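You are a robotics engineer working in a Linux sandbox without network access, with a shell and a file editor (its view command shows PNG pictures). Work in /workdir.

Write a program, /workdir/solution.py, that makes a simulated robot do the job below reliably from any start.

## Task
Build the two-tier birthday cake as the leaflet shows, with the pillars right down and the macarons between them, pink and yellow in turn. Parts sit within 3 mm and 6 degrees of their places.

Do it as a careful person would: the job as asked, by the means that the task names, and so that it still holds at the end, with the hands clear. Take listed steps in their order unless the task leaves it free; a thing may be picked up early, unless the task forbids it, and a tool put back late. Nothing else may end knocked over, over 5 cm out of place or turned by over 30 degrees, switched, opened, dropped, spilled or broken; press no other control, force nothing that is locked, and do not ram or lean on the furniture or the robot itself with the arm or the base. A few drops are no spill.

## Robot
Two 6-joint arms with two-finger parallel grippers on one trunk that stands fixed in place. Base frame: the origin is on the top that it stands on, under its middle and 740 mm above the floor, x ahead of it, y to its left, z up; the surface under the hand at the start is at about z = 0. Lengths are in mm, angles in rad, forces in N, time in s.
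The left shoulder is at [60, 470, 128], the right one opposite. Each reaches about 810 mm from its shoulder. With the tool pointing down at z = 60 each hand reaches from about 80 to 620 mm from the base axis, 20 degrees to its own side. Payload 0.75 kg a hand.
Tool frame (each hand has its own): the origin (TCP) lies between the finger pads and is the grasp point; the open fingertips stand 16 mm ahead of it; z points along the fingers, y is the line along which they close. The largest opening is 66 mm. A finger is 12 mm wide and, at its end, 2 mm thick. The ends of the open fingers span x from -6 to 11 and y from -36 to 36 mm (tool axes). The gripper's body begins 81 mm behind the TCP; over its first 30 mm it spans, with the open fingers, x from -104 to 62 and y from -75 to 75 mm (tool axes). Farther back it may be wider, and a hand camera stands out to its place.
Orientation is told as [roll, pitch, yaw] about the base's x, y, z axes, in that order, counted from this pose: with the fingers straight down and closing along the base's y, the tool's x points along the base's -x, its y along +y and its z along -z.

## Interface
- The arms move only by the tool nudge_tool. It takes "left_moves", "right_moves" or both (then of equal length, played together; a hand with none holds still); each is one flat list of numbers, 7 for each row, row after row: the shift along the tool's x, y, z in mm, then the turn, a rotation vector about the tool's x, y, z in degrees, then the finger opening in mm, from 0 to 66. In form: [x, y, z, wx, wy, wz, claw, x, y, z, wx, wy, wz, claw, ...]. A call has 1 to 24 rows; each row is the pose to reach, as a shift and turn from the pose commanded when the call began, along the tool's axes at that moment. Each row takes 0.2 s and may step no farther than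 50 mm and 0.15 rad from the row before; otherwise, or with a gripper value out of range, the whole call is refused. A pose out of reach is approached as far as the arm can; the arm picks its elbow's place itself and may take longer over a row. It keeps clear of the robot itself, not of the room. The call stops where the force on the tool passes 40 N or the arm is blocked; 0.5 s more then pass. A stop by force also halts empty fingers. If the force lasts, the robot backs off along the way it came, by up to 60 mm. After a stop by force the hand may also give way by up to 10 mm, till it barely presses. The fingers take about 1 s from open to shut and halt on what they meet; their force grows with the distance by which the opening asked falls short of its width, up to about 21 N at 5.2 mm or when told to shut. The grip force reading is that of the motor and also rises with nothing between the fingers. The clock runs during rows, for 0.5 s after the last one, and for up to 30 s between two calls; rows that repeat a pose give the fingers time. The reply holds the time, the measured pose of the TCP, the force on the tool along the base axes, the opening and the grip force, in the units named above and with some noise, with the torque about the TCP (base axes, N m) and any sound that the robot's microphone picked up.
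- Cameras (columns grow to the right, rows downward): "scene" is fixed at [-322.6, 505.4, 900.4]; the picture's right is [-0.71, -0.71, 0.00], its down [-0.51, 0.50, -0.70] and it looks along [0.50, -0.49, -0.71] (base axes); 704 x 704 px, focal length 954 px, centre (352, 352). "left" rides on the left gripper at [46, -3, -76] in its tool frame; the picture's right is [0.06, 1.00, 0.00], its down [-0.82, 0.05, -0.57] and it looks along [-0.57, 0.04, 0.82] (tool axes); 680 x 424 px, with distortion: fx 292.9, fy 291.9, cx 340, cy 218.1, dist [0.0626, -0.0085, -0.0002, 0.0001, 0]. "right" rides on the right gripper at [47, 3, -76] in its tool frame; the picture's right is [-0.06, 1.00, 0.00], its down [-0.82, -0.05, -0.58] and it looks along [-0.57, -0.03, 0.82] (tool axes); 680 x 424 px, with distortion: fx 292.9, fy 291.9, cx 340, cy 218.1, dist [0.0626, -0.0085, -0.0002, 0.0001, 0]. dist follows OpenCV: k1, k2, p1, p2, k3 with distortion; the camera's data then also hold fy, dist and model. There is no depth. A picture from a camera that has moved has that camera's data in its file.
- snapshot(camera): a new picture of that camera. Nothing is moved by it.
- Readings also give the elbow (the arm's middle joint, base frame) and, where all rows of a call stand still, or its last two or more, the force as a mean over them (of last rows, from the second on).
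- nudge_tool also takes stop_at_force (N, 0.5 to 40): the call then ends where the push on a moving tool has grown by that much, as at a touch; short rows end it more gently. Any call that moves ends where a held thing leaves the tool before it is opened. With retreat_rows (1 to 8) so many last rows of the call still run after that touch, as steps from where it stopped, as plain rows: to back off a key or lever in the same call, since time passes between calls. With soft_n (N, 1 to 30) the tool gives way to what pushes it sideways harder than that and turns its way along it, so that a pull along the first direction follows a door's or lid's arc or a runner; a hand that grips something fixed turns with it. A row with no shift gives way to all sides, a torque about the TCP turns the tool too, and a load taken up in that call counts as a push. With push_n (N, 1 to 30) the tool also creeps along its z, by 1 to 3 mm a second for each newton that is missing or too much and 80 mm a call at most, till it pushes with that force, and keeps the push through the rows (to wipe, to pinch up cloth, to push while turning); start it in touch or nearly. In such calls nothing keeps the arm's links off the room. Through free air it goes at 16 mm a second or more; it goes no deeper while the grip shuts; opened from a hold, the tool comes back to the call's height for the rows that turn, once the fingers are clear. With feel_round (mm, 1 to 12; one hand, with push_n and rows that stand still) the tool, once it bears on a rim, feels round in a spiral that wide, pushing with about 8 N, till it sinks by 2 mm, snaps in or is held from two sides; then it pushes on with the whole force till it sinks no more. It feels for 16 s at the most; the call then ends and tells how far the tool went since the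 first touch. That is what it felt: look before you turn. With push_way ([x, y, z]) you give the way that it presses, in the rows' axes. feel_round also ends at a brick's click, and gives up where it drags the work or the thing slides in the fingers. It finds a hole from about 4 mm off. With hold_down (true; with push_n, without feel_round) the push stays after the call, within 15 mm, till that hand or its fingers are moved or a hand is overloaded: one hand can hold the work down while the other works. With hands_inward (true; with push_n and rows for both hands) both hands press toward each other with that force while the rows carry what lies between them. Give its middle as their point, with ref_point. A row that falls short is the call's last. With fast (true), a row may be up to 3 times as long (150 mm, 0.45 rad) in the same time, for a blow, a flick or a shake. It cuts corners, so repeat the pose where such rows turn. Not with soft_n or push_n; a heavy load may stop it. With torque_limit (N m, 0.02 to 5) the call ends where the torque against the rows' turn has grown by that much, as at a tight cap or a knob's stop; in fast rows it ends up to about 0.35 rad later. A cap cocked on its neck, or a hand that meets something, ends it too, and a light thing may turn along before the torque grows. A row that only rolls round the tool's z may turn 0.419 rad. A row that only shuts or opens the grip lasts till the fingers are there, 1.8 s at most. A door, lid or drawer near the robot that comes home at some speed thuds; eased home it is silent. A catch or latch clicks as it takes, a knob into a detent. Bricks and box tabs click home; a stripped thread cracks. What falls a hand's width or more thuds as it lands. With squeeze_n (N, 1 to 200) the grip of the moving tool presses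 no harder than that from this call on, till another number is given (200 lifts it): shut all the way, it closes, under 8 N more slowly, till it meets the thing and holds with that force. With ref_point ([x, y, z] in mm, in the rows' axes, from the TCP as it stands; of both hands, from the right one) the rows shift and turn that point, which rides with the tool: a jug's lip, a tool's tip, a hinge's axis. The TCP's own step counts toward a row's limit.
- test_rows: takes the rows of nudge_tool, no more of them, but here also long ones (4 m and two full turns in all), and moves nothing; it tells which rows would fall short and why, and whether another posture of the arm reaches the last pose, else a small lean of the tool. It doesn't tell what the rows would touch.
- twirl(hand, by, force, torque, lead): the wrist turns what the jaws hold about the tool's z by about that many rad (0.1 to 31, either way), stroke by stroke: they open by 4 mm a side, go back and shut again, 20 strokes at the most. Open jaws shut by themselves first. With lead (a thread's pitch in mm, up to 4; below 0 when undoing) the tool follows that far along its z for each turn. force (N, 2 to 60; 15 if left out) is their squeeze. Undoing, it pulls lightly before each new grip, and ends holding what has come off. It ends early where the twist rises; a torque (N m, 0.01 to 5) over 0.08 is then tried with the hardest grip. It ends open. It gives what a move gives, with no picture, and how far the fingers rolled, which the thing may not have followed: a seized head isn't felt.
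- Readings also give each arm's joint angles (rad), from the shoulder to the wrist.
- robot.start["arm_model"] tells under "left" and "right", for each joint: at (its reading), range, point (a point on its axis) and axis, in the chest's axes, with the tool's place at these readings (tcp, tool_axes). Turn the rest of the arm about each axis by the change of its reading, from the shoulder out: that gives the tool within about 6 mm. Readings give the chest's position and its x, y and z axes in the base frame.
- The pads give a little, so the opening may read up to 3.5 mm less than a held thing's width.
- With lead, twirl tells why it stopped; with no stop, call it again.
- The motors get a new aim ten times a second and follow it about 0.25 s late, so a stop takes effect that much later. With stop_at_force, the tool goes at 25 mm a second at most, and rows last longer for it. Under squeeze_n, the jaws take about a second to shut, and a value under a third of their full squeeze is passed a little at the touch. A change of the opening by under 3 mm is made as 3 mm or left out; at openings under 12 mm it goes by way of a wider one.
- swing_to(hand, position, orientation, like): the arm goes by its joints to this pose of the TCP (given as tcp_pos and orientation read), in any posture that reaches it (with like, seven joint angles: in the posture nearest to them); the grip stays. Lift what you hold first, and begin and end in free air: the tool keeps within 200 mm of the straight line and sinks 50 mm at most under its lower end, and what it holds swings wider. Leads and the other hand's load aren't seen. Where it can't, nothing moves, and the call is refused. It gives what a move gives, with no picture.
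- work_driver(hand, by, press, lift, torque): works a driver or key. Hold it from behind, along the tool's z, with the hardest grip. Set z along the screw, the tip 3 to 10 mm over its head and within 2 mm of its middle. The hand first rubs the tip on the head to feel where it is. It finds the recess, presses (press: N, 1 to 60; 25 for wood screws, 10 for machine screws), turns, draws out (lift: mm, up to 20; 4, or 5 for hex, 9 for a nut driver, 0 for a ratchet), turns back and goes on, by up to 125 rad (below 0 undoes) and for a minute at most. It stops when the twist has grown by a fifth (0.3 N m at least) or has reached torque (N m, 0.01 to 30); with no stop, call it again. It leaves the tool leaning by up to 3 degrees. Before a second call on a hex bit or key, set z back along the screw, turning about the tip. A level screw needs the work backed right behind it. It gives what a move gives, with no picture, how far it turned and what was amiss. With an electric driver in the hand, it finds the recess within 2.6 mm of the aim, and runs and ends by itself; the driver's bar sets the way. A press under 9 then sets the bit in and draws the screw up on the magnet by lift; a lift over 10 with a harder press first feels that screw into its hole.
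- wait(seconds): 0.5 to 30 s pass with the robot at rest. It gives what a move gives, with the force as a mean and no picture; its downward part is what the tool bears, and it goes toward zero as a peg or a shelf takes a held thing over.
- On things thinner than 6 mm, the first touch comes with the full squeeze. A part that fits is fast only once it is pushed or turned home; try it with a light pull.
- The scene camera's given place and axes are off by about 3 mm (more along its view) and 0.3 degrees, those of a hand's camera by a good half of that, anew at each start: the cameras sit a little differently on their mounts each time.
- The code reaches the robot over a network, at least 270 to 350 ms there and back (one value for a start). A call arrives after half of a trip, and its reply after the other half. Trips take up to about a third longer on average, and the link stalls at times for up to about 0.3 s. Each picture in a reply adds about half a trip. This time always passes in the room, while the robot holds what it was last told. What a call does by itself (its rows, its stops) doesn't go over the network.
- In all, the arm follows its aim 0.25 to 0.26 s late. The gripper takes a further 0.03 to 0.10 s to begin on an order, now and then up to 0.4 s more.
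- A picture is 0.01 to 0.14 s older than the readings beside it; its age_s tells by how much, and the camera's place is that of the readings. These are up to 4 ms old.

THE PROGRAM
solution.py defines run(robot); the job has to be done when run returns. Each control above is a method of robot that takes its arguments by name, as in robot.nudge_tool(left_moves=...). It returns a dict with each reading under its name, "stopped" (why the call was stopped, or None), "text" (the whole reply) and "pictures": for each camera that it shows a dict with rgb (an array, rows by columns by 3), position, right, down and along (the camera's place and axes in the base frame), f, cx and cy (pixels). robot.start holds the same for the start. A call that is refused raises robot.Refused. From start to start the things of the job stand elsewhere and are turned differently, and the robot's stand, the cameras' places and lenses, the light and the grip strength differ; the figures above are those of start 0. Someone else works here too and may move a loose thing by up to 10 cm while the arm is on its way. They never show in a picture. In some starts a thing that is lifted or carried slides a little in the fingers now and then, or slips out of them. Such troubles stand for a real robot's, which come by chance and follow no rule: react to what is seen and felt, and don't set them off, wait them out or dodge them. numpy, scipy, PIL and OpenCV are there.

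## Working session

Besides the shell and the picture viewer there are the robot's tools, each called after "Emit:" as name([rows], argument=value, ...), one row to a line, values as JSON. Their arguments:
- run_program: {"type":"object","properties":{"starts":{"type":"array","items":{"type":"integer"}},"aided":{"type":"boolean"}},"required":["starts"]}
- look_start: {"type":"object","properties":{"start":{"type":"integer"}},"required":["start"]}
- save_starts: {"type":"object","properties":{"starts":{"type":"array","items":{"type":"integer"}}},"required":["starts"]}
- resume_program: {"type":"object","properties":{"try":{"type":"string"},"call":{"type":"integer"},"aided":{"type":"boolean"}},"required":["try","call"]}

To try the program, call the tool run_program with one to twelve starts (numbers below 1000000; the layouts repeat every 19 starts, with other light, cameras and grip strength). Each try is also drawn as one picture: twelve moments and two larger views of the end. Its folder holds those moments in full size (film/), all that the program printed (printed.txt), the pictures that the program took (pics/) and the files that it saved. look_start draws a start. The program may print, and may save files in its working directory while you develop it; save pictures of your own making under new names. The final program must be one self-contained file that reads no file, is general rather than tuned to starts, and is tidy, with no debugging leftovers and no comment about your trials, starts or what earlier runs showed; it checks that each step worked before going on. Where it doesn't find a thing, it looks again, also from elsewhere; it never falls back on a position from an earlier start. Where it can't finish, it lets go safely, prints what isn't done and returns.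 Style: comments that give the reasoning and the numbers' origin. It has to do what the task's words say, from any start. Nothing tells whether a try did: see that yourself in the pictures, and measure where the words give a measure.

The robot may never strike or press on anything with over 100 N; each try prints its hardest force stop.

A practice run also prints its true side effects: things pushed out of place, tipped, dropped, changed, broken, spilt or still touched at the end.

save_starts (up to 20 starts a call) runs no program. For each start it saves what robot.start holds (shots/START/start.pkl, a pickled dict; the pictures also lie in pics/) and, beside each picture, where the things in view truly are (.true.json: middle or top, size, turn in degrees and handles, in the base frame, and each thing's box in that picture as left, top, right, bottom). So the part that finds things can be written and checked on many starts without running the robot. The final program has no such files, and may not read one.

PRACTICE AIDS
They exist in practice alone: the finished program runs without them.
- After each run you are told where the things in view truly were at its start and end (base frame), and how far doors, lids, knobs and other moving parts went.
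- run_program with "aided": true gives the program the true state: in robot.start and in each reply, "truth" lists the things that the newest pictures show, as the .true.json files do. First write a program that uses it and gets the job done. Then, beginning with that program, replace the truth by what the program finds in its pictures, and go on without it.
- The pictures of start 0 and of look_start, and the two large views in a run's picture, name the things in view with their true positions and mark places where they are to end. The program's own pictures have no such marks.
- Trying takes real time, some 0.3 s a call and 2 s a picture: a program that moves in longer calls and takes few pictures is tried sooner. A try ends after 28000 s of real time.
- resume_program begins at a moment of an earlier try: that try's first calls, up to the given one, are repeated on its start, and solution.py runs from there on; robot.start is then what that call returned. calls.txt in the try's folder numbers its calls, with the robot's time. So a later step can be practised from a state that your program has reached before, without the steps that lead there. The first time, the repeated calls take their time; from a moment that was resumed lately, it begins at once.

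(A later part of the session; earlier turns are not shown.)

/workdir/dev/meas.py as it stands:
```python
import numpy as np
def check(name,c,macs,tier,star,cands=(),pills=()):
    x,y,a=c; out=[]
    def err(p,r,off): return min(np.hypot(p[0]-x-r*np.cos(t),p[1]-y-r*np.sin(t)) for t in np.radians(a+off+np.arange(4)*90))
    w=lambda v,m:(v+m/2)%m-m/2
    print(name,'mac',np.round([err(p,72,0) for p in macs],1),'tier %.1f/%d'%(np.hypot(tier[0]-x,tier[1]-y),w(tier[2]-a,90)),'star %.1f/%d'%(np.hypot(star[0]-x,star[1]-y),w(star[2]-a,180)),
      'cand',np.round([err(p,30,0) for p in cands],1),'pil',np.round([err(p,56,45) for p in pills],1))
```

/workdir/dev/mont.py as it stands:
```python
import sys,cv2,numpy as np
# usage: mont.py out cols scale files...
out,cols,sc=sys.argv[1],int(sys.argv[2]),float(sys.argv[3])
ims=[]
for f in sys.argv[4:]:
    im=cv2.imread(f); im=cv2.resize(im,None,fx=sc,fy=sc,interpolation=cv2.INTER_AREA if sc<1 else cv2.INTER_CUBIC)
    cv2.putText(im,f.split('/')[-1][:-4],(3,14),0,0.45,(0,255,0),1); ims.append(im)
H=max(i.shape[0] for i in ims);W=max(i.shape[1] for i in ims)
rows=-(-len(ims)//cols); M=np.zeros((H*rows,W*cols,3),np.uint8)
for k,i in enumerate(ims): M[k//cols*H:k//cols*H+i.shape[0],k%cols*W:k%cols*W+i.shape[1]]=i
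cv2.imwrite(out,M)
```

Emit:
run_program(starts=[150,151,152,153,154,155,156,157,158,159,160,161], aided=false)

```text
start 150: the program ran to its end; ended at 1060 s after 551 calls; force stops 0; side effects: none; picture: runs/082_start150/film.png
truly, at the start (base frame, mm): large blue cake middle [311.0, 50.0, 35.0], turned -105.0 degrees; white cake pillar middle [239.0, 370.0, 59.0], turned -64.0 degrees; white cake pillar middle [259.0, 329.0, 59.0], turned -64.0 degrees; white cake pillar middle [278.0, 289.0, 59.0], turned -64.0 degrees; white cake pillar middle [298.0, 248.0, 59.0], turned -64.0 degrees; pink macaron middle [314.0, -134.0, 11.0], turned -107.0 degrees; yellow macaron middle [186.0, -135.0, 11.0], turned -93.0 degrees; pink macaron middle [199.0, -305.0, 11.0], turned -104.0 degrees; yellow macaron middle [367.0, -302.0, 11.0], turned -73.0 degrees; small white cake middle [437.0, -202.0, 69.0], turned -103.0 degrees; red candle middle [400.0, 390.0, 45.0], turned -90.0 degrees; red candle middle [400.0, 350.0, 45.0], turned -90.0 degrees; red candle middle [400.0, 270.0, 45.0], turned -90.0 degrees; red candle middle [400.0, 230.0, 45.0], turned -90.0 degrees; gold star topper middle [315.0, 476.0, 6.0], turned 84.0 degrees; steel riser ring middle [437.0, -202.0, 25.0], turned -103.0 degrees
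truly, at the end (base frame, mm): large blue cake middle [311.0, 50.0, 35.0], turned -105.0 degrees; white cake pillar middle [338.0, 2.0, 67.0], turned -75.0 degrees; white cake pillar middle [262.0, 22.0, 67.0], turned -46.0 degrees; pink macaron middle [330.0, 120.0, 81.0], turned -167.0 degrees; yellow macaron middle [241.0, 69.0, 81.0], turned -3.0 degrees; pink macaron middle [293.0, -20.0, 81.0], turned -163.0 degrees; yellow macaron middle [380.0, 33.0, 81.0], turned -133.0 degrees; small white cake middle [310.0, 50.0, 141.0], turned -105.0 degrees; red candle middle [281.0, 57.0, 186.0], turned 75.0 degrees; red candle middle [317.0, 79.0, 186.0], turned 60.0 degrees; red candle middle [339.0, 43.0, 187.0], turned -90.0 degrees; red candle middle [302.0, 21.0, 186.0], turned -74.0 degrees; gold star topper middle [310.0, 50.0, 204.0], turned 78.0 degrees; pillar block middle [268.0, 310.0, 18.0], turned -64.0 degrees; candle block middle [399.0, 310.0, 13.0], turned -90.0 degrees; steel riser ring middle [437.0, -202.0, 25.0], turned -103.0 degrees
The cake is built.

start 151: the program ran to its end; ended at 1171 s after 607 calls; force stops 0; side effects: none; picture: runs/082_start151/film.png
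truly, at the start (base frame, mm): large blue cake middle [189.0, -10.0, 35.0], turned -85.0 degrees; white cake pillar middle [229.0, 348.0, 59.0], turned -95.0 degrees; white cake pillar middle [225.0, 304.0, 59.0], turned -95.0 degrees; white cake pillar middle [221.0, 259.0, 59.0], turned -95.0 degrees; white cake pillar middle [217.0, 214.0, 59.0], turned -95.0 degrees; pink macaron middle [140.0, -175.0, 11.0], turned -99.0 degrees; yellow macaron middle [59.0, -191.0, 11.0], turned -79.0 degrees; pink macaron middle [238.0, -381.0, 11.0], turned -60.0 degrees; yellow macaron middle [134.0, -245.0, 11.0], turned -97.0 degrees; small white cake middle [257.0, -250.0, 69.0], turned -93.0 degrees; red candle middle [310.0, 356.0, 45.0], turned -90.0 degrees; red candle middle [310.0, 316.0, 45.0], turned -90.0 degrees; red candle middle [310.0, 236.0, 45.0], turned -90.0 degrees; red candle middle [310.0, 196.0, 45.0], turned -90.0 degrees; gold star topper middle [94.0, 310.0, 6.0], turned -118.0 degrees; cake leaflet middle [494.0, 95.0, 133.0], turned -93.0 degrees
truly, at the end (base frame, mm): large blue cake middle [189.0, -10.0, 35.0], turned -85.0 degrees; white cake pillar middle [233.0, -45.0, 67.0], turned -115.0 degrees; white cake pillar middle [154.0, -53.0, 67.0], turned -99.0 degrees; white cake pillar middle [146.0, 26.0, 67.0], turned -114.0 degrees; pink macaron middle [196.0, -82.0, 81.0], turned -140.0 degrees; yellow macaron middle [117.0, -16.0, 81.0], turned -74.0 degrees; yellow macaron middle [260.0, -5.0, 81.0], turned 163.0 degrees; small white cake middle [189.0, -10.0, 141.0], turned -84.0 degrees; red candle middle [187.0, 20.0, 186.0], turned 25.0 degrees; red candle middle [192.0, -41.0, 186.0], turned 170.0 degrees; red candle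 middle [160.0, -14.0, 186.0], turned 141.0 degrees; red candle middle [219.0, -8.0, 186.0], turned 21.0 degrees; gold star topper middle [189.0, -11.0, 204.0], turned -85.0 degrees; pillar block middle [221.0, 281.0, 18.0], turned -95.0 degrees; steel riser ring middle [257.0, -250.0, 25.0], turned -93.0 degrees; candle block middle [310.0, 276.0, 13.0], turned -90.0 degrees
Setback: the star is not where it was
The cake is built.

start 152: the program ran to its end; ended at 951 s after 542 calls; force stops 0; side effects: none; picture: runs/082_start152/film.png
truly, at the start (base frame, mm): large blue cake middle [265.0, -46.0, 35.0], turned -90.0 degrees; white cake pillar middle [96.0, 230.0, 59.0], turned -125.0 degrees; white cake pillar middle [70.0, 193.0, 59.0], turned -125.0 degrees; white cake pillar middle [44.0, 156.0, 59.0], turned -125.0 degrees; pink macaron middle [67.0, -107.0, 11.0], turned -16.0 degrees; yellow macaron middle [204.0, -205.0, 11.0], turned -86.0 degrees; pink macaron middle [261.0, -478.0, 11.0], turned -76.0 degrees; yellow macaron middle [214.0, -386.0, 11.0], turned 76.0 degrees; small white cake middle [299.0, -274.0, 69.0], turned -106.0 degrees; red candle middle [327.0, 275.0, 45.0], turned -64.0 degrees; red candle middle [345.0, 239.0, 45.0], turned -64.0 degrees; red candle middle [380.0, 167.0, 45.0], turned -64.0 degrees; red candle middle [398.0, 131.0, 45.0], turned -64.0 degrees; gold star topper middle [211.0, 407.0, 6.0], turned 178.0 degrees; candle block middle [363.0, 203.0, 13.0], turned -64.0 degrees; cake leaflet middle [552.0, -142.0, 133.0], turned -93.0 degrees
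truly, at the end (base frame, mm): large blue cake middle [265.0, -46.0, 35.0], turned -90.0 degrees; white cake pillar middle [304.0, -85.0, 67.0], turned -46.0 degrees; white cake pillar middle [225.0, -86.0, 67.0], turned -60.0 degrees; white cake pillar middle [225.0, -6.0, 67.0], turned -30.0 degrees; pink macaron middle [266.0, -119.0, 81.0], turned -77.0 degrees; yellow macaron middle [194.0, -46.0, 81.0], turned 180.0 degrees; small white cake middle [265.0, -46.0, 141.0], turned -90.0 degrees; red candle middle [264.0, -17.0, 186.0], turned 14.0 degrees; red candle middle [295.0, -47.0, 187.0], turned -15.0 degrees; red candle middle [235.0, -46.0, 186.0], turned 0.0 degrees; red candle middle [264.0, -76.0, 186.0], turned -61.0 degrees; gold star topper middle [264.0, -46.0, 204.0], turned 91.0 degrees; steel riser ring middle [299.0, -274.0, 25.0], turned -106.0 degrees; candle block middle [361.0, 203.0, 13.0], turned -64.0 degrees; pillar block middle [56.0, 175.0, 18.0], turned -125.0 degrees; side plate middle [540.0, 480.0, 10.0], turned -90.0 degrees
The cake is built.

start 153: the program ran to its end; ended at 963 s after 524 calls; force stops 0; side effects: none; picture: runs/082_start153/film.png
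truly, at the start (base frame, mm): large blue cake middle [299.0, 59.0, 35.0], turned -92.0 degrees; white cake pillar middle [221.0, 380.0, 59.0], turned -100.0 degrees; white cake pillar middle [213.0, 336.0, 59.0], turned -100.0 degrees; white cake pillar middle [205.0, 291.0, 59.0], turned -100.0 degrees; white cake pillar middle [197.0, 247.0, 59.0], turned -100.0 degrees; pink macaron middle [351.0, -106.0, 11.0], turned -82.0 degrees; yellow macaron middle [178.0, -178.0, 11.0], turned -75.0 degrees; pink macaron middle [144.0, -273.0, 11.0], turned -129.0 degrees; yellow macaron middle [207.0, -266.0, 11.0], turned -84.0 degrees; small white cake middle [356.0, -193.0, 69.0], turned -102.0 degrees; red candle middle [337.0, 411.0, 45.0], turned -69.0 degrees; red candle middle [352.0, 373.0, 45.0], turned -69.0 degrees; red candle middle [380.0, 298.0, 45.0], turned -69.0 degrees; red candle middle [394.0, 261.0, 45.0], turned -69.0 degrees; gold star topper middle [440.0, 256.0, 6.0], turned -166.0 degrees; steel riser ring middle [356.0, -193.0, 25.0], turned -102.0 degrees
truly, at the end (base frame, mm): large blue cake middle [299.0, 59.0, 35.0], turned -92.0 degrees; white cake pillar middle [258.0, 21.0, 67.0], turned -63.0 degrees; pink macaron middle [296.0, -12.0, 81.0], turned 90.0 degrees; yellow macaron middle [227.0, 61.0, 81.0], turned 168.0 degrees; small white cake middle [299.0, 58.0, 141.0], turned -92.0 degrees; red candle middle [300.0, 88.0, 186.0], turned 82.0 degrees; red candle middle [297.0, 28.0, 186.0], turned -90.0 degrees; red candle middle [269.0, 60.0, 186.0], turned 88.0 degrees; red candle middle [328.0, 57.0, 186.0], turned -33.0 degrees; gold star topper middle [298.0, 58.0, 203.0], turned 88.0 degrees; pillar block middle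 [208.0, 314.0, 18.0], turned -100.0 degrees; candle block middle [366.0, 336.0, 13.0], turned -69.0 degrees; steel riser ring middle [356.0, -193.0, 25.0], turned -102.0 degrees
solution.py:513: RuntimeWarning: invalid value encountered in cast
  border = self.pixels(np.c_[border, np.ones(len(border))]).round().astype(np.int32)
The cake is built.

start 154: the program ran to its end; ended at 1396 s after 730 calls; force stops 0; side effects: none; picture: runs/082_start154/film.png
truly, at the start (base frame, mm): large blue cake middle [292.0, -92.0, 35.0], turned 86.0 degrees; white cake pillar middle [302.0, 218.0, 59.0], turned -84.0 degrees; white cake pillar middle [307.0, 174.0, 59.0], turned -84.0 degrees; white cake pillar middle [312.0, 129.0, 59.0], turned -84.0 degrees; white cake pillar middle [317.0, 84.0, 59.0], turned -84.0 degrees; yellow macaron middle [357.0, -297.0, 11.0], turned -61.0 degrees; pink macaron middle [197.0, -382.0, 11.0], turned -125.0 degrees; yellow macaron middle [281.0, -448.0, 11.0], turned -112.0 degrees; small white cake middle [381.0, -386.0, 69.0], turned -110.0 degrees; red candle middle [398.0, 249.0, 45.0], turned -86.0 degrees; red candle middle [401.0, 209.0, 45.0], turned -86.0 degrees; red candle middle [406.0, 129.0, 45.0], turned -86.0 degrees; red candle middle [409.0, 89.0, 45.0], turned -86.0 degrees; gold star topper middle [491.0, -70.0, 6.0], turned 39.0 degrees; steel riser ring middle [381.0, -386.0, 25.0], turned -110.0 degrees; pillar block middle [309.0, 151.0, 18.0], turned -84.0 degrees
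truly, at the end (base frame, mm): large blue cake middle [292.0, -92.0, 35.0], turned 86.0 degrees; white cake pillar middle [329.0, -134.0, 67.0], turned -18.0 degrees; white cake pillar middle [250.0, -128.0, 67.0], turned -80.0 degrees; yellow macaron middle [222.0, -87.0, 81.0], turned 9.0 degrees; pink macaron middle [287.0, -163.0, 81.0], turned 81.0 degrees; small white cake middle [292.0, -91.0, 141.0], turned -95.0 degrees; red candle middle [322.0, -94.0, 186.0], turned -80.0 degrees; red candle middle [294.0, -61.0, 186.0], turned -34.0 degrees; red candle middle [262.0, -89.0, 186.0], turned -35.0 degrees; red candle middle [289.0, -122.0, 186.0], turned -110.0 degrees; gold star topper middle [291.0, -91.0, 204.0], turned 85.0 degrees; steel riser ring middle [380.0, -385.0, 25.0], turned -109.0 degrees; pillar block middle [307.0, 154.0, 18.0], turned -84.0 degrees; candle block middle [401.0, 169.0, 13.0], turned -86.0 degrees
Setback: the yellow macaron has slipped out
Setback: the large cake is not where it was
Setback: the top tier is not to be seen in the fingers
Setback: the top tier is not to be seen in the fingers
The cake is built.

start 155: the program ran to its end; ended at 1016 s after 552 calls; force stops 0; side effects: none; picture: runs/082_start155/film.png
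truly, at the start (base frame, mm): large blue cake middle [328.0, 19.0, 35.0], turned -87.0 degrees; white cake pillar middle [191.0, 356.0, 59.0], turned -99.0 degrees; white cake pillar middle [184.0, 312.0, 59.0], turned -99.0 degrees; white cake pillar middle [176.0, 267.0, 59.0], turned -99.0 degrees; white cake pillar middle [169.0, 223.0, 59.0], turned -99.0 degrees; pink macaron middle [94.0, -97.0, 11.0], turned -152.0 degrees; yellow macaron middle [136.0, -255.0, 11.0], turned -123.0 degrees; pink macaron middle [268.0, -364.0, 11.0], turned -86.0 degrees; yellow macaron middle [210.0, -200.0, 11.0], turned -115.0 degrees; small white cake middle [315.0, -212.0, 69.0], turned -92.0 degrees; red candle middle [290.0, 344.0, 45.0], turned -90.0 degrees; red candle middle [291.0, 304.0, 45.0], turned -90.0 degrees; red candle middle [291.0, 224.0, 45.0], turned -90.0 degrees; red candle middle [291.0, 184.0, 45.0], turned -90.0 degrees; gold star topper middle [433.0, 282.0, 6.0], turned -87.0 degrees; candle block middle [291.0, 264.0, 13.0], turned -90.0 degrees
truly, at the end (base frame, mm): large blue cake middle [328.0, 19.0, 35.0], turned -87.0 degrees; white cake pillar middle [290.0, -22.0, 67.0], turned -102.0 degrees; white cake pillar middle [286.0, 57.0, 67.0], turned -28.0 degrees; pink macaron middle [324.0, 90.0, 81.0], turned -147.0 degrees; pink macaron middle [331.0, -53.0, 81.0], turned -113.0 degrees; yellow macaron middle [257.0, 15.0, 81.0], turned 67.0 degrees; small white cake middle [328.0, 19.0, 141.0], turned -87.0 degrees; red candle middle [357.0, 20.0, 186.0], turned -57.0 degrees; red candle middle [327.0, 49.0, 186.0], turned 3.0 degrees; red candle middle [298.0, 17.0, 186.0], turned 137.0 degrees; red candle middle [329.0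, -12.0, 186.0], turned -27.0 degrees; gold star topper middle [328.0, 18.0, 204.0], turned 94.0 degrees; pillar block middle [179.0, 289.0, 18.0], turned -99.0 degrees; candle block middle [291.0, 263.0, 13.0], turned -90.0 degrees; steel riser ring middle [315.0, -212.0, 25.0], turned -92.0 degrees
The cake is built.

start 156: the program ran to its end; ended at 1028 s after 584 calls; force stops 0; side effects: none; picture: runs/082_start156/film.png
truly, at the start (base frame, mm): large blue cake middle [368.0, 6.0, 35.0], turned -96.0 degrees; white cake pillar middle [318.0, 321.0, 59.0], turned -85.0 degrees; white cake pillar middle [322.0, 276.0, 59.0], turned -85.0 degrees; white cake pillar middle [325.0, 232.0, 59.0], turned -85.0 degrees; white cake pillar middle [329.0, 187.0, 59.0], turned -85.0 degrees; pink macaron middle [137.0, -96.0, 11.0], turned -107.0 degrees; yellow macaron middle [203.0, -185.0, 11.0], turned -84.0 degrees; pink macaron middle [381.0, -388.0, 11.0], turned 115.0 degrees; yellow macaron middle [270.0, -257.0, 11.0], turned -82.0 degrees; small white cake middle [370.0, -272.0, 69.0], turned -71.0 degrees; red candle middle [422.0, 332.0, 45.0], turned -82.0 degrees; red candle middle [428.0, 293.0, 45.0], turned -82.0 degrees; red candle middle [439.0, 213.0, 45.0], turned -82.0 degrees; red candle middle [445.0, 174.0, 45.0], turned -82.0 degrees; gold star topper middle [304.0, 435.0, 6.0], turned -116.0 degrees; pillar block middle [324.0, 254.0, 18.0], turned -85.0 degrees
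truly, at the end (base frame, mm): large blue cake middle [368.0, 6.0, 35.0], turned -96.0 degrees; white cake pillar middle [324.0, -29.0, 67.0], turned -81.0 degrees; white cake pillar middle [332.0, 50.0, 67.0], turned -111.0 degrees; yellow macaron middle [441.0, -1.0, 81.0], turned -134.0 degrees; pink macaron middle [360.0, -67.0, 81.0], turned 34.0 degrees; yellow macaron middle [296.0, 13.0, 81.0], turned -72.0 degrees; small white cake middle [368.0, 6.0, 141.0], turned -96.0 degrees; red candle middle [398.0, 2.0, 186.0], turned -81.0 degrees; red candle middle [365.0, -24.0, 186.0], turned -23.0 degrees; red candle middle [372.0, 36.0, 186.0], turned -42.0 degrees; red candle middle [338.0, 10.0, 186.0], turned -126.0 degrees; gold star topper middle [369.0, 6.0, 204.0], turned 85.0 degrees; steel riser ring middle [370.0, -272.0, 25.0], turned -71.0 degrees; pillar block middle [324.0, 253.0, 18.0], turned -84.0 degrees; candle block middle [433.0, 256.0, 13.0], turned -82.0 degrees
Setback: the star is not where it was
The cake is built.

start 157: the program ran to its end; ended at 1217 s after 627 calls; force stops 0; side effects: none; picture: runs/082_start157/film.png
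truly, at the start (base frame, mm): large blue cake middle [223.0, 12.0, 35.0], turned -90.0 degrees; white cake pillar middle [133.0, 321.0, 59.0], turned -60.0 degrees; white cake pillar middle [156.0, 282.0, 59.0], turned -60.0 degrees; white cake pillar middle [179.0, 243.0, 59.0], turned -60.0 degrees; white cake pillar middle [202.0, 204.0, 59.0], turned -60.0 degrees; pink macaron middle [119.0, -168.0, 11.0], turned -81.0 degrees; yellow macaron middle [236.0, -153.0, 11.0], turned 92.0 degrees; pink macaron middle [61.0, -297.0, 11.0], turned -10.0 degrees; yellow macaron middle [289.0, -360.0, 11.0], turned -66.0 degrees; small white cake middle [277.0, -246.0, 69.0], turned -93.0 degrees; red candle middle [283.0, 365.0, 45.0], turned -85.0 degrees; red candle middle [286.0, 326.0, 45.0], turned -85.0 degrees; red candle middle [293.0, 246.0, 45.0], turned -85.0 degrees; red candle middle [297.0, 206.0, 45.0], turned -85.0 degrees; gold star topper middle [393.0, 118.0, 6.0], turned -39.0 degrees; cake leaflet middle [544.0, -50.0, 133.0], turned -89.0 degrees
truly, at the end (base frame, mm): large blue cake middle [223.0, 12.0, 35.0], turned -90.0 degrees; white cake pillar middle [183.0, -28.0, 67.0], turned 105.0 degrees; white cake pillar middle [263.0, -28.0, 67.0], turned 151.0 degrees; yellow macaron middle [151.0, 12.0, 81.0], turned -122.0 degrees; pink macaron middle [223.0, -60.0, 81.0], turned 124.0 degrees; yellow macaron middle [295.0, 12.0, 81.0], turned -66.0 degrees; small white cake middle [222.0, 12.0, 141.0], turned -90.0 degrees; red candle middle [223.0, -19.0, 186.0], turned 76.0 degrees; red candle middle [221.0, 42.0, 186.0], turned 1.0 degrees; red candle middle [192.0, 11.0, 186.0], turned 136.0 degrees; red candle middle [252.0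, 12.0, 186.0], turned 15.0 degrees; gold star topper middle [222.0, 11.0, 204.0], turned 91.0 degrees; candle block middle [289.0, 286.0, 13.0], turned -85.0 degrees; steel riser ring middle [277.0, -246.0, 25.0], turned -93.0 degrees; pillar block middle [167.0, 263.0, 18.0], turned -60.0 degrees; lid middle [590.0, -550.0, 93.0], turned -102.0 degrees
Setback: the yellow macaron is not where it was
The cake is built.

start 158: the program ran to its end; ended at 1170 s after 648 calls; force stops 0; side effects: none; picture: runs/082_start158/film.png
truly, at the start (base frame, mm): large blue cake middle [364.0, -35.0, 35.0], turned -86.0 degrees; white cake pillar middle [331.0, 317.0, 59.0], turned -101.0 degrees; white cake pillar middle [323.0, 272.0, 59.0], turned -101.0 degrees; white cake pillar middle [314.0, 228.0, 59.0], turned -101.0 degrees; white cake pillar middle [306.0, 184.0, 59.0], turned -101.0 degrees; pink macaron middle [164.0, -135.0, 11.0], turned -165.0 degrees; yellow macaron middle [301.0, -239.0, 11.0], turned -99.0 degrees; pink macaron middle [303.0, -451.0, 11.0], turned -94.0 degrees; yellow macaron middle [172.0, -341.0, 11.0], turned -64.0 degrees; small white cake middle [384.0, -292.0, 69.0], turned -96.0 degrees; red candle middle [432.0, 297.0, 45.0], turned -82.0 degrees; red candle middle [438.0, 257.0, 45.0], turned -82.0 degrees; red candle middle [450.0, 178.0, 45.0], turned -82.0 degrees; red candle middle [455.0, 139.0, 45.0], turned -82.0 degrees; gold star topper middle [230.0, 171.0, 6.0], turned -5.0 degrees; pillar block middle [318.0, 250.0, 18.0], turned -101.0 degrees
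truly, at the end (base frame, mm): large blue cake middle [364.0, -35.0, 35.0], turned -86.0 degrees; white cake pillar middle [406.0, -72.0, 67.0], turned -87.0 degrees; white cake pillar middle [322.0, 2.0, 67.0], turned -147.0 degrees; white cake pillar middle [327.0, -77.0, 67.0], turned 113.0 degrees; yellow macaron middle [293.0, -41.0, 81.0], turned -65.0 degrees; pink macaron middle [370.0, -108.0, 81.0], turned 176.0 degrees; yellow macaron middle [436.0, -32.0, 81.0], turned 135.0 degrees; small white cake middle [363.0, -36.0, 141.0], turned -86.0 degrees; red candle middle [393.0, -33.0, 185.0], turned -70.0 degrees; red candle middle [362.0, -5.0, 185.0], turned -26.0 degrees; red candle middle [334.0, -38.0, 185.0], turned -116.0 degrees; red candle middle [365.0, -66.0, 185.0], turned -86.0 degrees; gold star topper middle [364.0, -36.0, 202.0], turned 95.0 degrees; steel riser ring middle [384.0, -292.0, 25.0], turned -96.0 degrees; pillar block middle [318.0, 251.0, 18.0], turned -100.0 degrees; candle block middle [443.0, 220.0, 13.0], turned -82.0 degrees
Setback: the pink macaron is not where it was
The cake is built.

start 159: the program ran to its end; ended at 1022 s after 537 calls; force stops 0; side effects: none; picture: runs/082_start159/film.png
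truly, at the start (base frame, mm): large blue cake middle [243.0, 63.0, 35.0], turned -94.0 degrees; white cake pillar middle [182.0, 365.0, 59.0], turned -74.0 degrees; white cake pillar middle [194.0, 321.0, 59.0], turned -74.0 degrees; white cake pillar middle [206.0, 278.0, 59.0], turned -74.0 degrees; white cake pillar middle [218.0, 235.0, 59.0], turned -74.0 degrees; pink macaron middle [146.0, -119.0, 11.0], turned -65.0 degrees; yellow macaron middle [210.0, -155.0, 11.0], turned -82.0 degrees; pink macaron middle [260.0, -353.0, 11.0], turned -49.0 degrees; yellow macaron middle [146.0, -215.0, 11.0], turned -157.0 degrees; small white cake middle [329.0, -174.0, 69.0], turned -70.0 degrees; red candle middle [337.0, 417.0, 45.0], turned -95.0 degrees; red candle middle [334.0, 377.0, 45.0], turned -95.0 degrees; red candle middle [327.0, 297.0, 45.0], turned -95.0 degrees; red candle middle [323.0, 257.0, 45.0], turned -95.0 degrees; gold star topper middle [429.0, 378.0, 6.0], turned -177.0 degrees; steel riser ring middle [329.0, -174.0, 25.0], turned -70.0 degrees
truly, at the end (base frame, mm): large blue cake middle [243.0, 63.0, 35.0], turned -94.0 degrees; white cake pillar middle [279.0, 21.0, 67.0], turned 140.0 degrees; pink macaron middle [248.0, 133.0, 81.0], turned -83.0 degrees; yellow macaron middle [315.0, 58.0, 81.0], turned 170.0 degrees; pink macaron middle [238.0, -8.0, 81.0], turned -152.0 degrees; yellow macaron middle [171.0, 68.0, 81.0], turned 79.0 degrees; small white cake middle [242.0, 63.0, 141.0], turned -94.0 degrees; red candle middle [213.0, 65.0, 186.0], turned 86.0 degrees; red candle middle [241.0, 32.0, 186.0], turned -108.0 degrees; red candle middle [244.0, 92.0, 186.0], turned 71.0 degrees; red candle middle [272.0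, 60.0, 186.0], turned -12.0 degrees; gold star topper middle [242.0, 63.0, 204.0], turned 88.0 degrees; candle block middle [329.0, 338.0, 13.0], turned -95.0 degrees; pillar block middle [199.0, 300.0, 18.0], turned -74.0 degrees; steel riser ring middle [329.0, -174.0, 25.0], turned -70.0 degrees
Setback: the pink macaron is not where it was
The cake is built.

start 160: the program ran to its end; ended at 987 s after 555 calls; force stops 0; side effects: none; picture: runs/082_start160/film.png
truly, at the start (base frame, mm): large blue cake middle [310.0, 0.0, 35.0], turned -90.0 degrees; white cake pillar middle [169.0, 345.0, 59.0], turned -92.0 degrees; white cake pillar middle [168.0, 300.0, 59.0], turned -92.0 degrees; white cake pillar middle [166.0, 255.0, 59.0], turned -92.0 degrees; white cake pillar middle [164.0, 210.0, 59.0], turned -92.0 degrees; pink macaron middle [122.0, -129.0, 11.0], turned -169.0 degrees; yellow macaron middle [159.0, -238.0, 11.0], turned -95.0 degrees; pink macaron middle [119.0, -348.0, 11.0], turned -79.0 degrees; yellow macaron middle [210.0, -335.0, 11.0], turned -124.0 degrees; small white cake middle [329.0, -261.0, 69.0], turned -113.0 degrees; red candle middle [393.0, 324.0, 45.0], turned -117.0 degrees; red candle middle [375.0, 288.0, 45.0], turned -117.0 degrees; red candle middle [339.0, 217.0, 45.0], turned -117.0 degrees; red candle middle [321.0, 181.0, 45.0], turned -117.0 degrees; gold star topper middle [268.0, 311.0, 6.0], turned 163.0 degrees; candle block middle [357.0, 252.0, 13.0], turned -117.0 degrees
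truly, at the end (base frame, mm): large blue cake middle [310.0, 0.0, 35.0], turned -90.0 degrees; white cake pillar middle [270.0, 39.0, 67.0], turned -78.0 degrees; white cake pillar middle [270.0, -40.0, 67.0], turned 121.0 degrees; pink macaron middle [310.0, 72.0, 81.0], turned -168.0 degrees; yellow macaron middle [238.0, 0.0, 81.0], turned -79.0 degrees; pink macaron middle [310.0, -72.0, 81.0], turned 131.0 degrees; small white cake middle [310.0, -1.0, 141.0], turned -89.0 degrees; red candle middle [340.0, 0.0, 186.0], turned -104.0 degrees; red candle middle [310.0, -31.0, 186.0], turned 150.0 degrees; red candle middle [280.0, -1.0, 186.0], turned -149.0 degrees; red candle middle [310.0, 30.0, 186.0], turned 135.0 degrees; gold star topper middle [310.0, -1.0, 204.0], turned 90.0 degrees; steel riser ring middle [329.0, -261.0, 25.0], turned -113.0 degrees; pillar block middle [166.0, 278.0, 18.0], turned -92.0 degrees; candle block middle [359.0, 251.0, 13.0], turned -117.0 degrees
The cake is built.

start 161: the program ran to its end; ended at 997 s after 557 calls; force stops 0; side effects: none; picture: runs/082_start161/film.png
truly, at the start (base frame, mm): large blue cake middle [350.0, 57.0, 35.0], turned -88.0 degrees; white cake pillar middle [203.0, 370.0, 59.0], turned -80.0 degrees; white cake pillar middle [211.0, 326.0, 59.0], turned -80.0 degrees; white cake pillar middle [219.0, 282.0, 59.0], turned -80.0 degrees; white cake pillar middle [227.0, 238.0, 59.0], turned -80.0 degrees; pink macaron middle [169.0, -30.0, 11.0], turned 86.0 degrees; yellow macaron middle [221.0, -125.0, 11.0], turned -88.0 degrees; pink macaron middle [208.0, -304.0, 11.0], turned -112.0 degrees; yellow macaron middle [346.0, -294.0, 11.0], turned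 -81.0 degrees; small white cake middle [387.0, -197.0, 69.0], turned -127.0 degrees; red candle middle [358.0, 431.0, 45.0], turned -92.0 degrees; red candle middle [357.0, 391.0, 45.0], turned -92.0 degrees; red candle middle [355.0, 311.0, 45.0], turned -92.0 degrees; red candle middle [353.0, 271.0, 45.0], turned -92.0 degrees; gold star topper middle [475.0, 270.0, 6.0], turned 174.0 degrees; candle block middle [356.0, 351.0, 13.0], turned -92.0 degrees
truly, at the end (base frame, mm): large blue cake middle [350.0, 57.0, 35.0], turned -88.0 degrees; pink macaron middle [346.0, 129.0, 81.0], turned 72.0 degrees; yellow macaron middle [278.0, 54.0, 81.0], turned -117.0 degrees; pink macaron middle [351.0, -16.0, 81.0], turned -154.0 degrees; small white cake middle [349.0, 58.0, 141.0], turned -88.0 degrees; red candle middle [379.0, 59.0, 186.0], turned -73.0 degrees; red candle middle [319.0, 56.0, 186.0], turned 47.0 degrees; red candle middle [351.0, 28.0, 186.0], turned 62.0 degrees; red candle middle [348.0, 88.0, 186.0], turned -13.0 degrees; gold star topper middle [349.0, 57.0, 203.0], turned 94.0 degrees; pillar block middle [215.0, 303.0, 18.0], turned -80.0 degrees; candle block middle [356.0, 351.0, 13.0], turned -92.0 degrees; steel riser ring middle [387.0, -197.0, 25.0], turned -127.0 degrees
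The cake is built.
```

```bash
cd /workdir && cat > dev/m082.py <<'EOF'
from meas import check
check(150,(311,50,-105),[(330,120),(241,69),(293,-20),(380,33)],(310,50,-105),(310,50,78),[(281,57),(317,79),(339,43),(302,21)],[(338,2),(262,22)])
check(151,(189,-10,-85),[(196,-82),(117,-16),(260,-5)],(189,-10,-84),(189,-11,-85),[(187,20),(192,-41),(160,-14),(219,-8)],[(233,-45),(154,-53),(146,26)])
check(152,(265,-46,-90),[(266,-119),(194,-46)],(265,-46,-90),(264,-46,91),[(264,-17),(295,-47),(235,-46),(264,-76)],[(304,-85),(225,-86),(225,-6)])
check(153,(299,59,-92),[(296,-12),(227,61)],(299,58,-92),(298,58,88),[(300,88),(297,28),(269,60),(328,57)],[(258,21)])
check(154,(292,-92,86),[(222,-87),(287,-163)],(292,-91,-95),(291,-91,85),[(322,-94),(294,-61),(262,-89),(289,-122)],[(329,-134),(250,-128)])
check(155,(328,19,-87),[(324,90),(331,-53),(257,15)],(328,19,-87),(328,18,94),[(357,20),(327,49),(298,17),(329,-12)],[(290,-22),(286,57)])
check(156,(368,6,-96),[(441,-1),(360,-67),(296,13)],(368,6,-96),(369,6,85),[(398,2),(365,-24),(372,36),(338,10)],[(324,-29),(332,50)])
check(157,(223,12,-90),[(151,12),(223,-60),(295,12)],(222,12,-90),(222,11,91),[(223,-19),(221,42),(192,11),(252,12)],[(183,-28),(263,-28)])
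check(158,(364,-35,-86),[(293,-41),(370,-108),(436,-32)],(363,-36,-86),(364,-36,95),[(393,-33),(362,-5),(334,-38),(365,-66)],[(406,-72),(322,2),(327,-77)])
check(159,(243,63,-94),[(248,133),(315,58),(238,-8),(171,68)],(242,63,-94),(242,63,88),[(213,65),(241,32),(244,92),(272,60)],[(279,21)])
check(160,(310,0,-90),[(310,72),(238,0),(310,-72)],(310,-1,-89),(310,-1,90),[(340,0),(310,-31),(280,-1),(310,30)],[(270,39),(270,-40)])
check(161,(350,57,-88),[(346,129),(278,54),(351,-16)],(349,58,-88),(349,57,94),[(379,59),(319,56),(351,28),(348,88)])
EOF
cd dev && python3 m082.py; cd ..; cat runs/082_start154/printed.txt; grep -n "left the tool\|stopped\|thud" runs/082_start154/calls.txt | head; head -3 runs/082_start154/calls.txt
```

```text
150 mac [0.6 0.6 0.8 1.7] tier 1.0/0 star 1.0/3 cand [1.3 1.8 1.2 1.2] pil [1.1 0.5]
151 mac [0.8 0.4 1.5] tier 0.0/1 star 1.0/0 cand [0.6 1.2 1.6 0.6] pil [1.5 1.  0.1]
152 mac [1.4 1. ] tier 0.0/0 star 1.0/1 cand [1.4 1.  0.  1. ] pil [0.8 0.6 0.6]
153 mac [1.1 0.5] tier 1.0/0 star 1.4/0 cand [1.  1.4 0.1 1.4] pil [0.2]
154 mac [1.8 0.8] tier 1.0/-1 star 1.4/-1 cand [0.1 1.1 0.9 0.9] pil [0.4 0.8]
155 mac [0.9 0.8 0.9] tier 0.0/0 star 1.0/1 cand [1.1 0.6 0.4 1.2] pil [0.8 0.7]
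156 mac [1.5 1.5 0.7] tier 0.0/0 star 1.0/1 cand [0.9 0.2 0.9 0.9] pil [0.5 0.9]
157 mac [0. 0. 0.] tier 1.0/0 star 1.4/1 cand [1.  2.  1.4 1. ] pil [0.6 0.6]
158 mac [1.3 1.5 2. ] tier 1.4/0 star 1.0/1 cand [0.9 0.1 0.9 1.5] pil [0.4 0.4 0.4]
159 mac [1.8 0.2 0.8 0.2] tier 1.0/0 star 1.0/2 cand [0.1 1.1 1.4 1.3] pil [0.8]
160 mac [0. 0. 0.] tier 1.0/1 star 1.0/0 cand [0. 1. 1. 0.] pil [0.7 0.6]
161 mac [1.5 0.5 1.8] tier 1.4/0 star 1.0/2 cand [1.4 1.  1.  1.4] pil []
Setback: the yellow macaron has slipped out
Setback: the large cake is not where it was
Setback: the top tier is not to be seen in the fingers
Setback: the top tier is not to be seen in the fingers
The cake is built.
1 0.9 s swing_to
2 1.9 s swing_to
3 5.3 s nudge_tool
```

View /workdir/runs/082_start154/film.png

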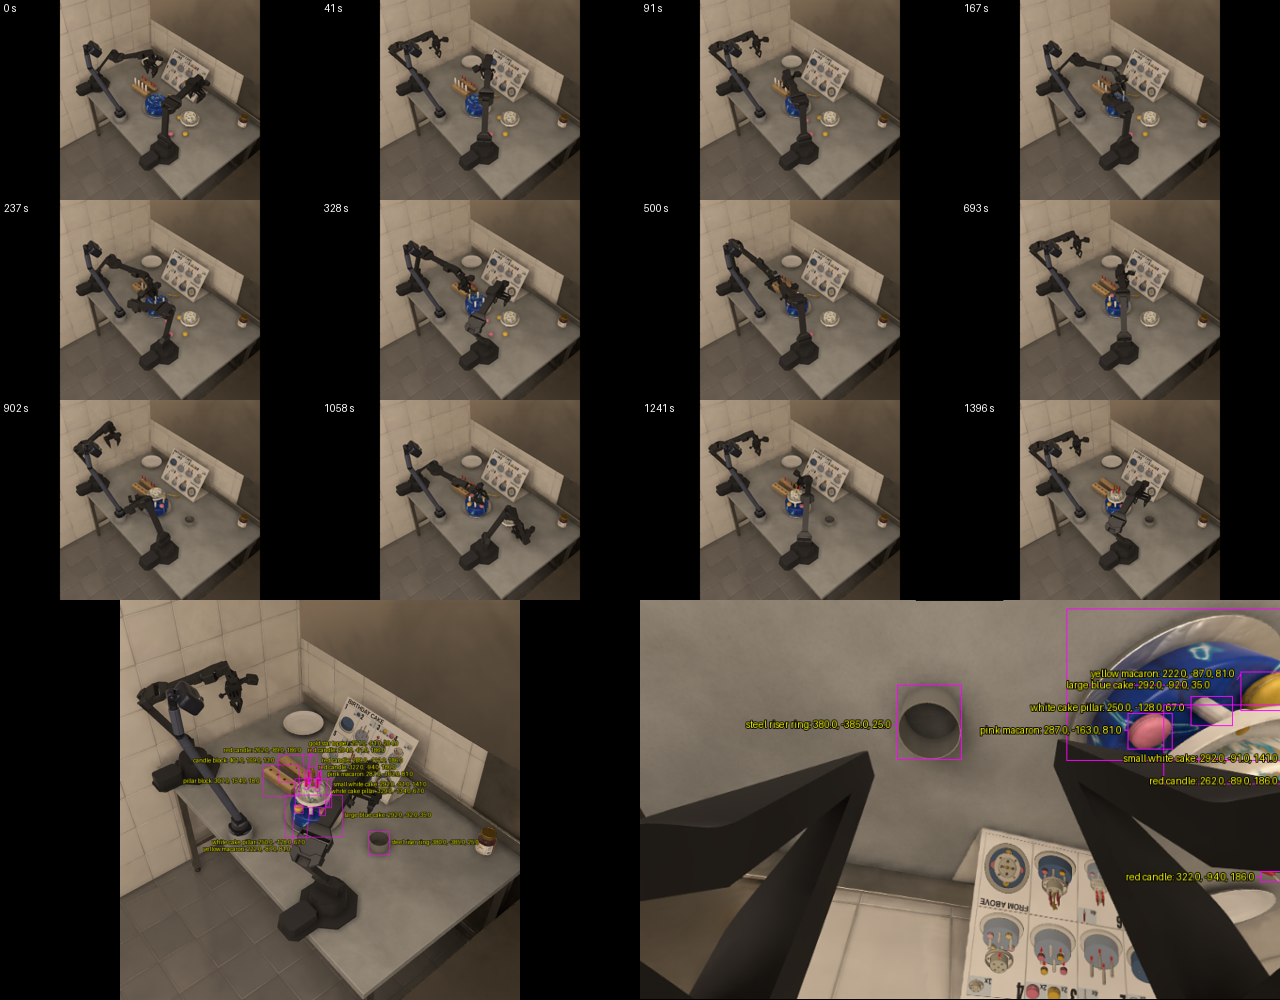

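```bash
cd /workdir/runs/082_start154 && awk '$2>770 && $2<1080' calls.txt | awk '{printf "%s:%s:%s ", $1,int($2),substr($4,1,4)}'; echo; ls pics | head -5; ls pics | wc -l; ls pics | tail -5
```

```text
411:770:nudg 412:774:nudg 413:777:nudg 414:778:nudg 415:780:wait 416:783:nudg 417:784:nudg 418:788:nudg 419:788:snap 420:789:snap 421:795:nudg 422:797:nudg 423:799:nudg 424:802:nudg 425:805:nudg 426:808:nudg 427:810:nudg 428:812:nudg 429:815:nudg 430:816:snap 431:816:snap 432:819:nudg 433:820:nudg 434:821:nudg 435:821:snap 436:822:snap 437:825:nudg 438:826:nudg 439:826:snap 440:827:snap 441:830:nudg 442:831:nudg 443:831:snap 444:832:snap 445:834:wait 446:838:nudg 447:840:nudg 448:841:snap 449:843:nudg 450:844:snap 451:849:nudg 452:849:snap 453:853:nudg 454:853:snap 455:856:nudg 456:856:snap 457:860:nudg 458:869:nudg 459:870:nudg 460:872:nudg 461:875:nudg 462:876:snap 463:876:snap 464:879:wait 465:882:nudg 466:885:nudg 467:886:snap 468:889:nudg 469:890:snap 470:895:nudg 471:895:snap 472:899:nudg 473:899:snap 474:902:nudg 475:902:snap 476:905:nudg 477:915:nudg 478:917:nudg 479:918:nudg 480:922:nudg 481:922:snap 482:922:snap 483:925:wait 484:928:nudg 485:933:nudg 486:938:nudg 487:944:nudg 488:949:nudg 489:952:nudg 490:955:nudg 491:957:nudg 492:959:nudg 493:961:nudg 494:962:nudg 495:965:nudg 496:970:nudg 497:973:nudg 498:973:snap 499:976:nudg 500:976:snap 501:982:nudg 502:982:snap 503:985:nudg 504:986:snap 505:989:nudg 506:989:snap 507:992:nudg 508:995:nudg 509:995:snap 510:998:nudg 511:998:snap 512:1004:nudg 513:1004:snap 514:1008:nudg 515:1008:snap 516:1011:nudg 517:1011:snap 518:1014:nudg 519:1022:nudg 520:1022:snap 521:1026:nudg 522:1026:snap 523:1030:nudg 524:1033:nudg 525:1033:snap 526:1038:nudg 527:1038:snap 528:1043:nudg 529:1046:nudg 530:1051:nudg 531:1052:nudg 532:1052:snap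 533:1053:snap 534:1055:nudg 535:1055:snap 536:1056:snap 537:1058:nudg 538:1062:nudg 539:1065:nudg 540:1066:nudg 541:1068:wait 542:1072:nudg 543:1073:nudg 544:1076:nudg 545:1077:snap 546:1077:snap 
000_left.json
000_left.png
000_right.json
000_right.png
000_scene.json
532
781_left.png
784_right.json
784_right.png
786_right.json
786_right.png
```

```bash
cd /workdir/runs/082_start154 && python3 - <<'EOF'
import glob,os,re
fs=sorted(glob.glob('pics/*.png'),key=lambda f:int(os.path.basename(f).split('_')[0]))
fs=[f for f in fs if not os.path.basename(f).startswith('000')]
snaps=[int(l.split()[0]) for l in open('calls.txt') if 'snapshot' in l]
print(len(fs),len(snaps))
m=dict(zip(snaps,fs))
sel=[m[k] for k in (430,431,439,440,443,444,462,463,482)]
print(sel)
os.system('python3 ../../dev/mont.py /tmp/m.png 3 0.72 '+' '.join(sel))
EOF
```

```text
263 263
['pics/477_right.png', 'pics/478_left.png', 'pics/486_right.png', 'pics/487_left.png', 'pics/490_right.png', 'pics/491_left.png', 'pics/510_right.png', 'pics/511_left.png', 'pics/531_left.png']
```

View /tmp/m.png

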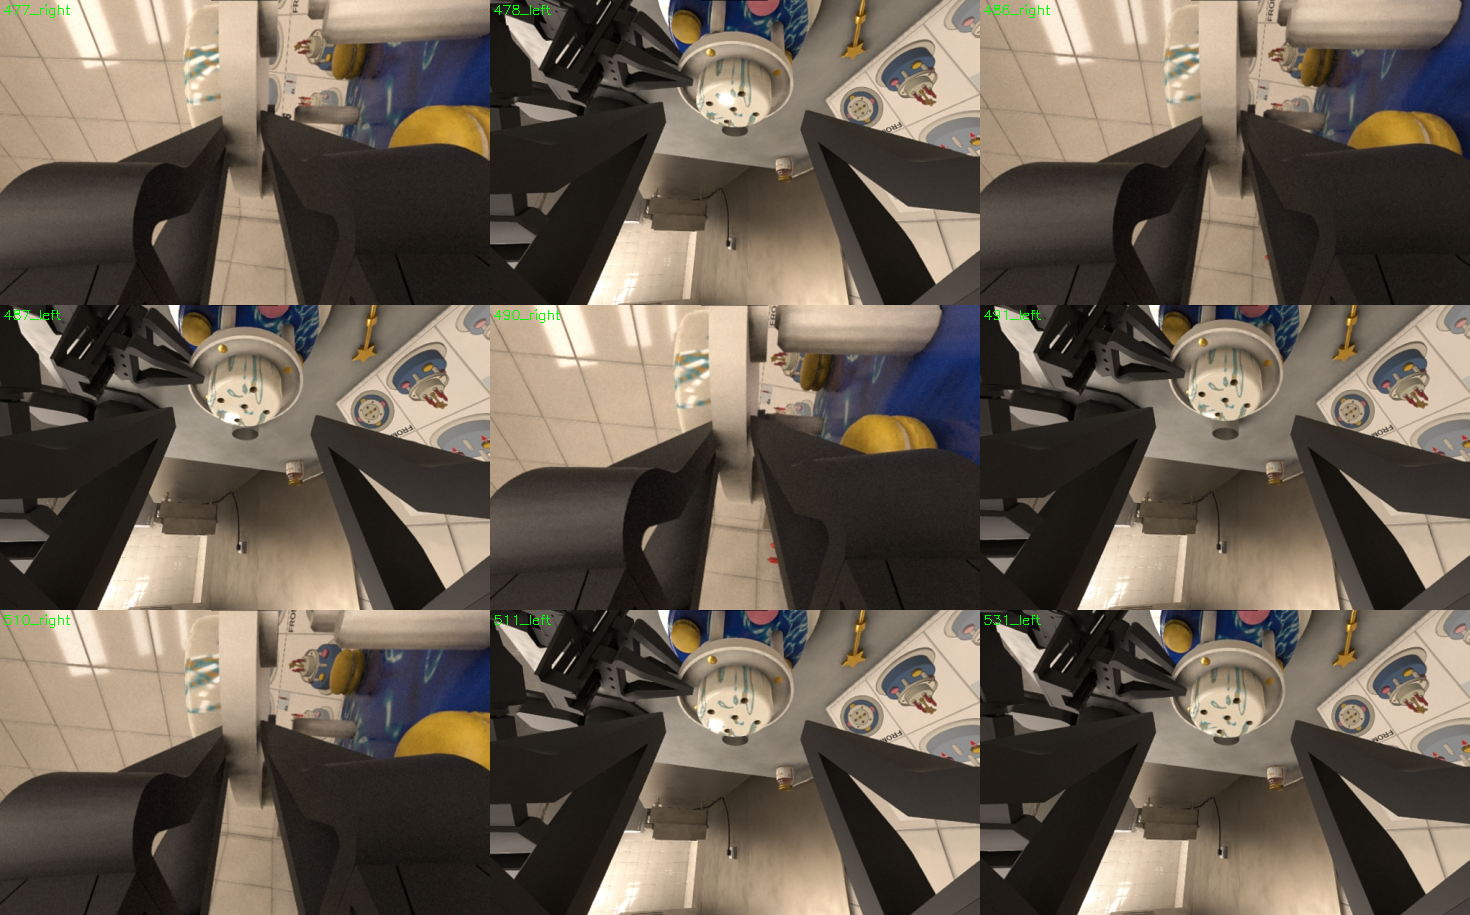

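```bash
cd /workdir && grep -n "fit[0-9]* top tier [0-9.]* large" -B3 -A3 runs/079_start145/dbg.txt | grep -v '~~' | cut -c1-230 | head -24; for d in runs/079_* runs/076_* runs/075_* runs/074_*; do [ -f $d/dbg.txt ] && echo $d $(grep "fit[0-9]* top tier [0-9.]* large" $d/dbg.txt | awk '{printf "%s/%s ",$4,$7}'); done 2>/dev/null | awk 'NF>1' | cut -c6-150; cat dev/lay.py | head -20; ls runs/079_start145/*.pkl | wc -l
```

```text
520-   held droop 12.0 gap 14.5 gf 7.0
521-      gauge rec087.pkl 
522-      hyp  0.80
523:      fit086 top tier 0.81 large cake 0.42 pillar 1.00 pillar 0.82 pillar 0.60 pillar 0.96
524-      slip [ 1.31 -0.62  0.28] [0.17 0.4  0.06] gap 14.5
525-   miss [ 1.24 20.47  0.93] agree 0.81 0.42 TRUE [316.0, -47.0, 160.0] tilt 2 yaw -90.0 est-true [ 4.9 -0.7  5.5]
527-      gauge rec088.pkl 
528-      hyp  0.78
529:      fit087 top tier 0.77 large cake 0.42 pillar 0.70 pillar 0.89 pillar 0.62 pillar 0.84
530-      slip [0.97 0.19 0.29] [ 0.03 -0.08 -0.23] gap 14.5
531-   miss [1.64 8.47 0.66] agree 0.77 0.42 TRUE [315.0, -48.0, 150.0] tilt 1 yaw -91.0 est-true [ 5.5 -1.1  3.5]
533-      gauge rec089.pkl 
534-      hyp  0.80
535:      fit088 top tier 0.79 large cake 0.41 pillar 0.70 pillar 0.89 pillar 0.70 pillar 0.80
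536-      slip [ 0.6  -0.55 -0.01] [-0.08 -0.12  0.12] gap 14.5
537-   miss [0.95 8.77 0.23] agree 0.79 0.41 TRUE [314.0, -46.0, 151.0] tilt 1 yaw -91.0 est-true [ 5.7 -2.2  2.8]
--
540-   lowered 1.0 [-0.01 -0.3   0.58] [-0.8, -0.6, -2.5] TRUE [314.0, -46.0, 144.0] tilt 1 yaw -91.0 est-true [ 5.9 -1.9  2.3]
541-      gauge rec090.pkl 
542-      hyp  0.79
543:      fit089 top tier 0.80 large cake 0.43 pillar 0.45 pillar 0.81 pillar 0.58 pillar 0.84
544-      slip [-0.68  0.17 -0.19] [-0.05  0.13  0.07] gap 14.5
545-   miss [0.3  2.65 0.19] agree 0.80 0.43 TRUE [314.0, -47.0, 143.0] tilt 1 yaw -91.0 est-true [ 5.4 -0.5  4.6]
079_start128 0.83/0.79 0.82/0.62 0.82/0.60
079_start135 0.73/0.66 0.74/0.70 0.78/0.69
079_start140 0.67/0.63 0.69/0.65 0.75/0.60 0.75/0.60 0.72/0.64
079_start141 0.67/0.53 0.71/0.53 0.73/0.54 0.69/0.55
079_start142 0.69/0.41 0.71/0.42 0.75/0.42
079_start143 0.83/0.53 0.80/0.50 0.81/0.49
079_start144 0.71/0.66 0.64/0.65 0.69/0.67
079_start145 0.81/0.42 0.77/0.42 0.79/0.41 0.80/0.43
079_start146 0.79/0.56 0.71/0.59 0.83/0.57 0.73/0.58
079_start147 0.82/0.73 0.81/0.68 0.84/0.58
079_start148 0.81/0.70 0.78/0.57 0.78/0.55
079_start149 0.80/0.65 0.80/0.53 0.77/0.45 0.76/0.45
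from dv import *
def layout(i):
    T={}
    for f in glob.glob(f'/workdir/shots/{i}/pics/*.true.json'):
        for t in json.load(open(f))['things']: T[(t['name'],tuple(t['centre']))]=t
    D={}
    for (n,_),t in T.items(): D.setdefault(n,[]).append(t)
    return D
def start(i): return pickle.load(open(f'/workdir/shots/{i}/start.pkl','rb'))
def fr(t,z=0,per=2*np.pi): return pose([*t['centre'][:2],z],about_z(wrap(np.radians(t['yaw']),per)))
153
```

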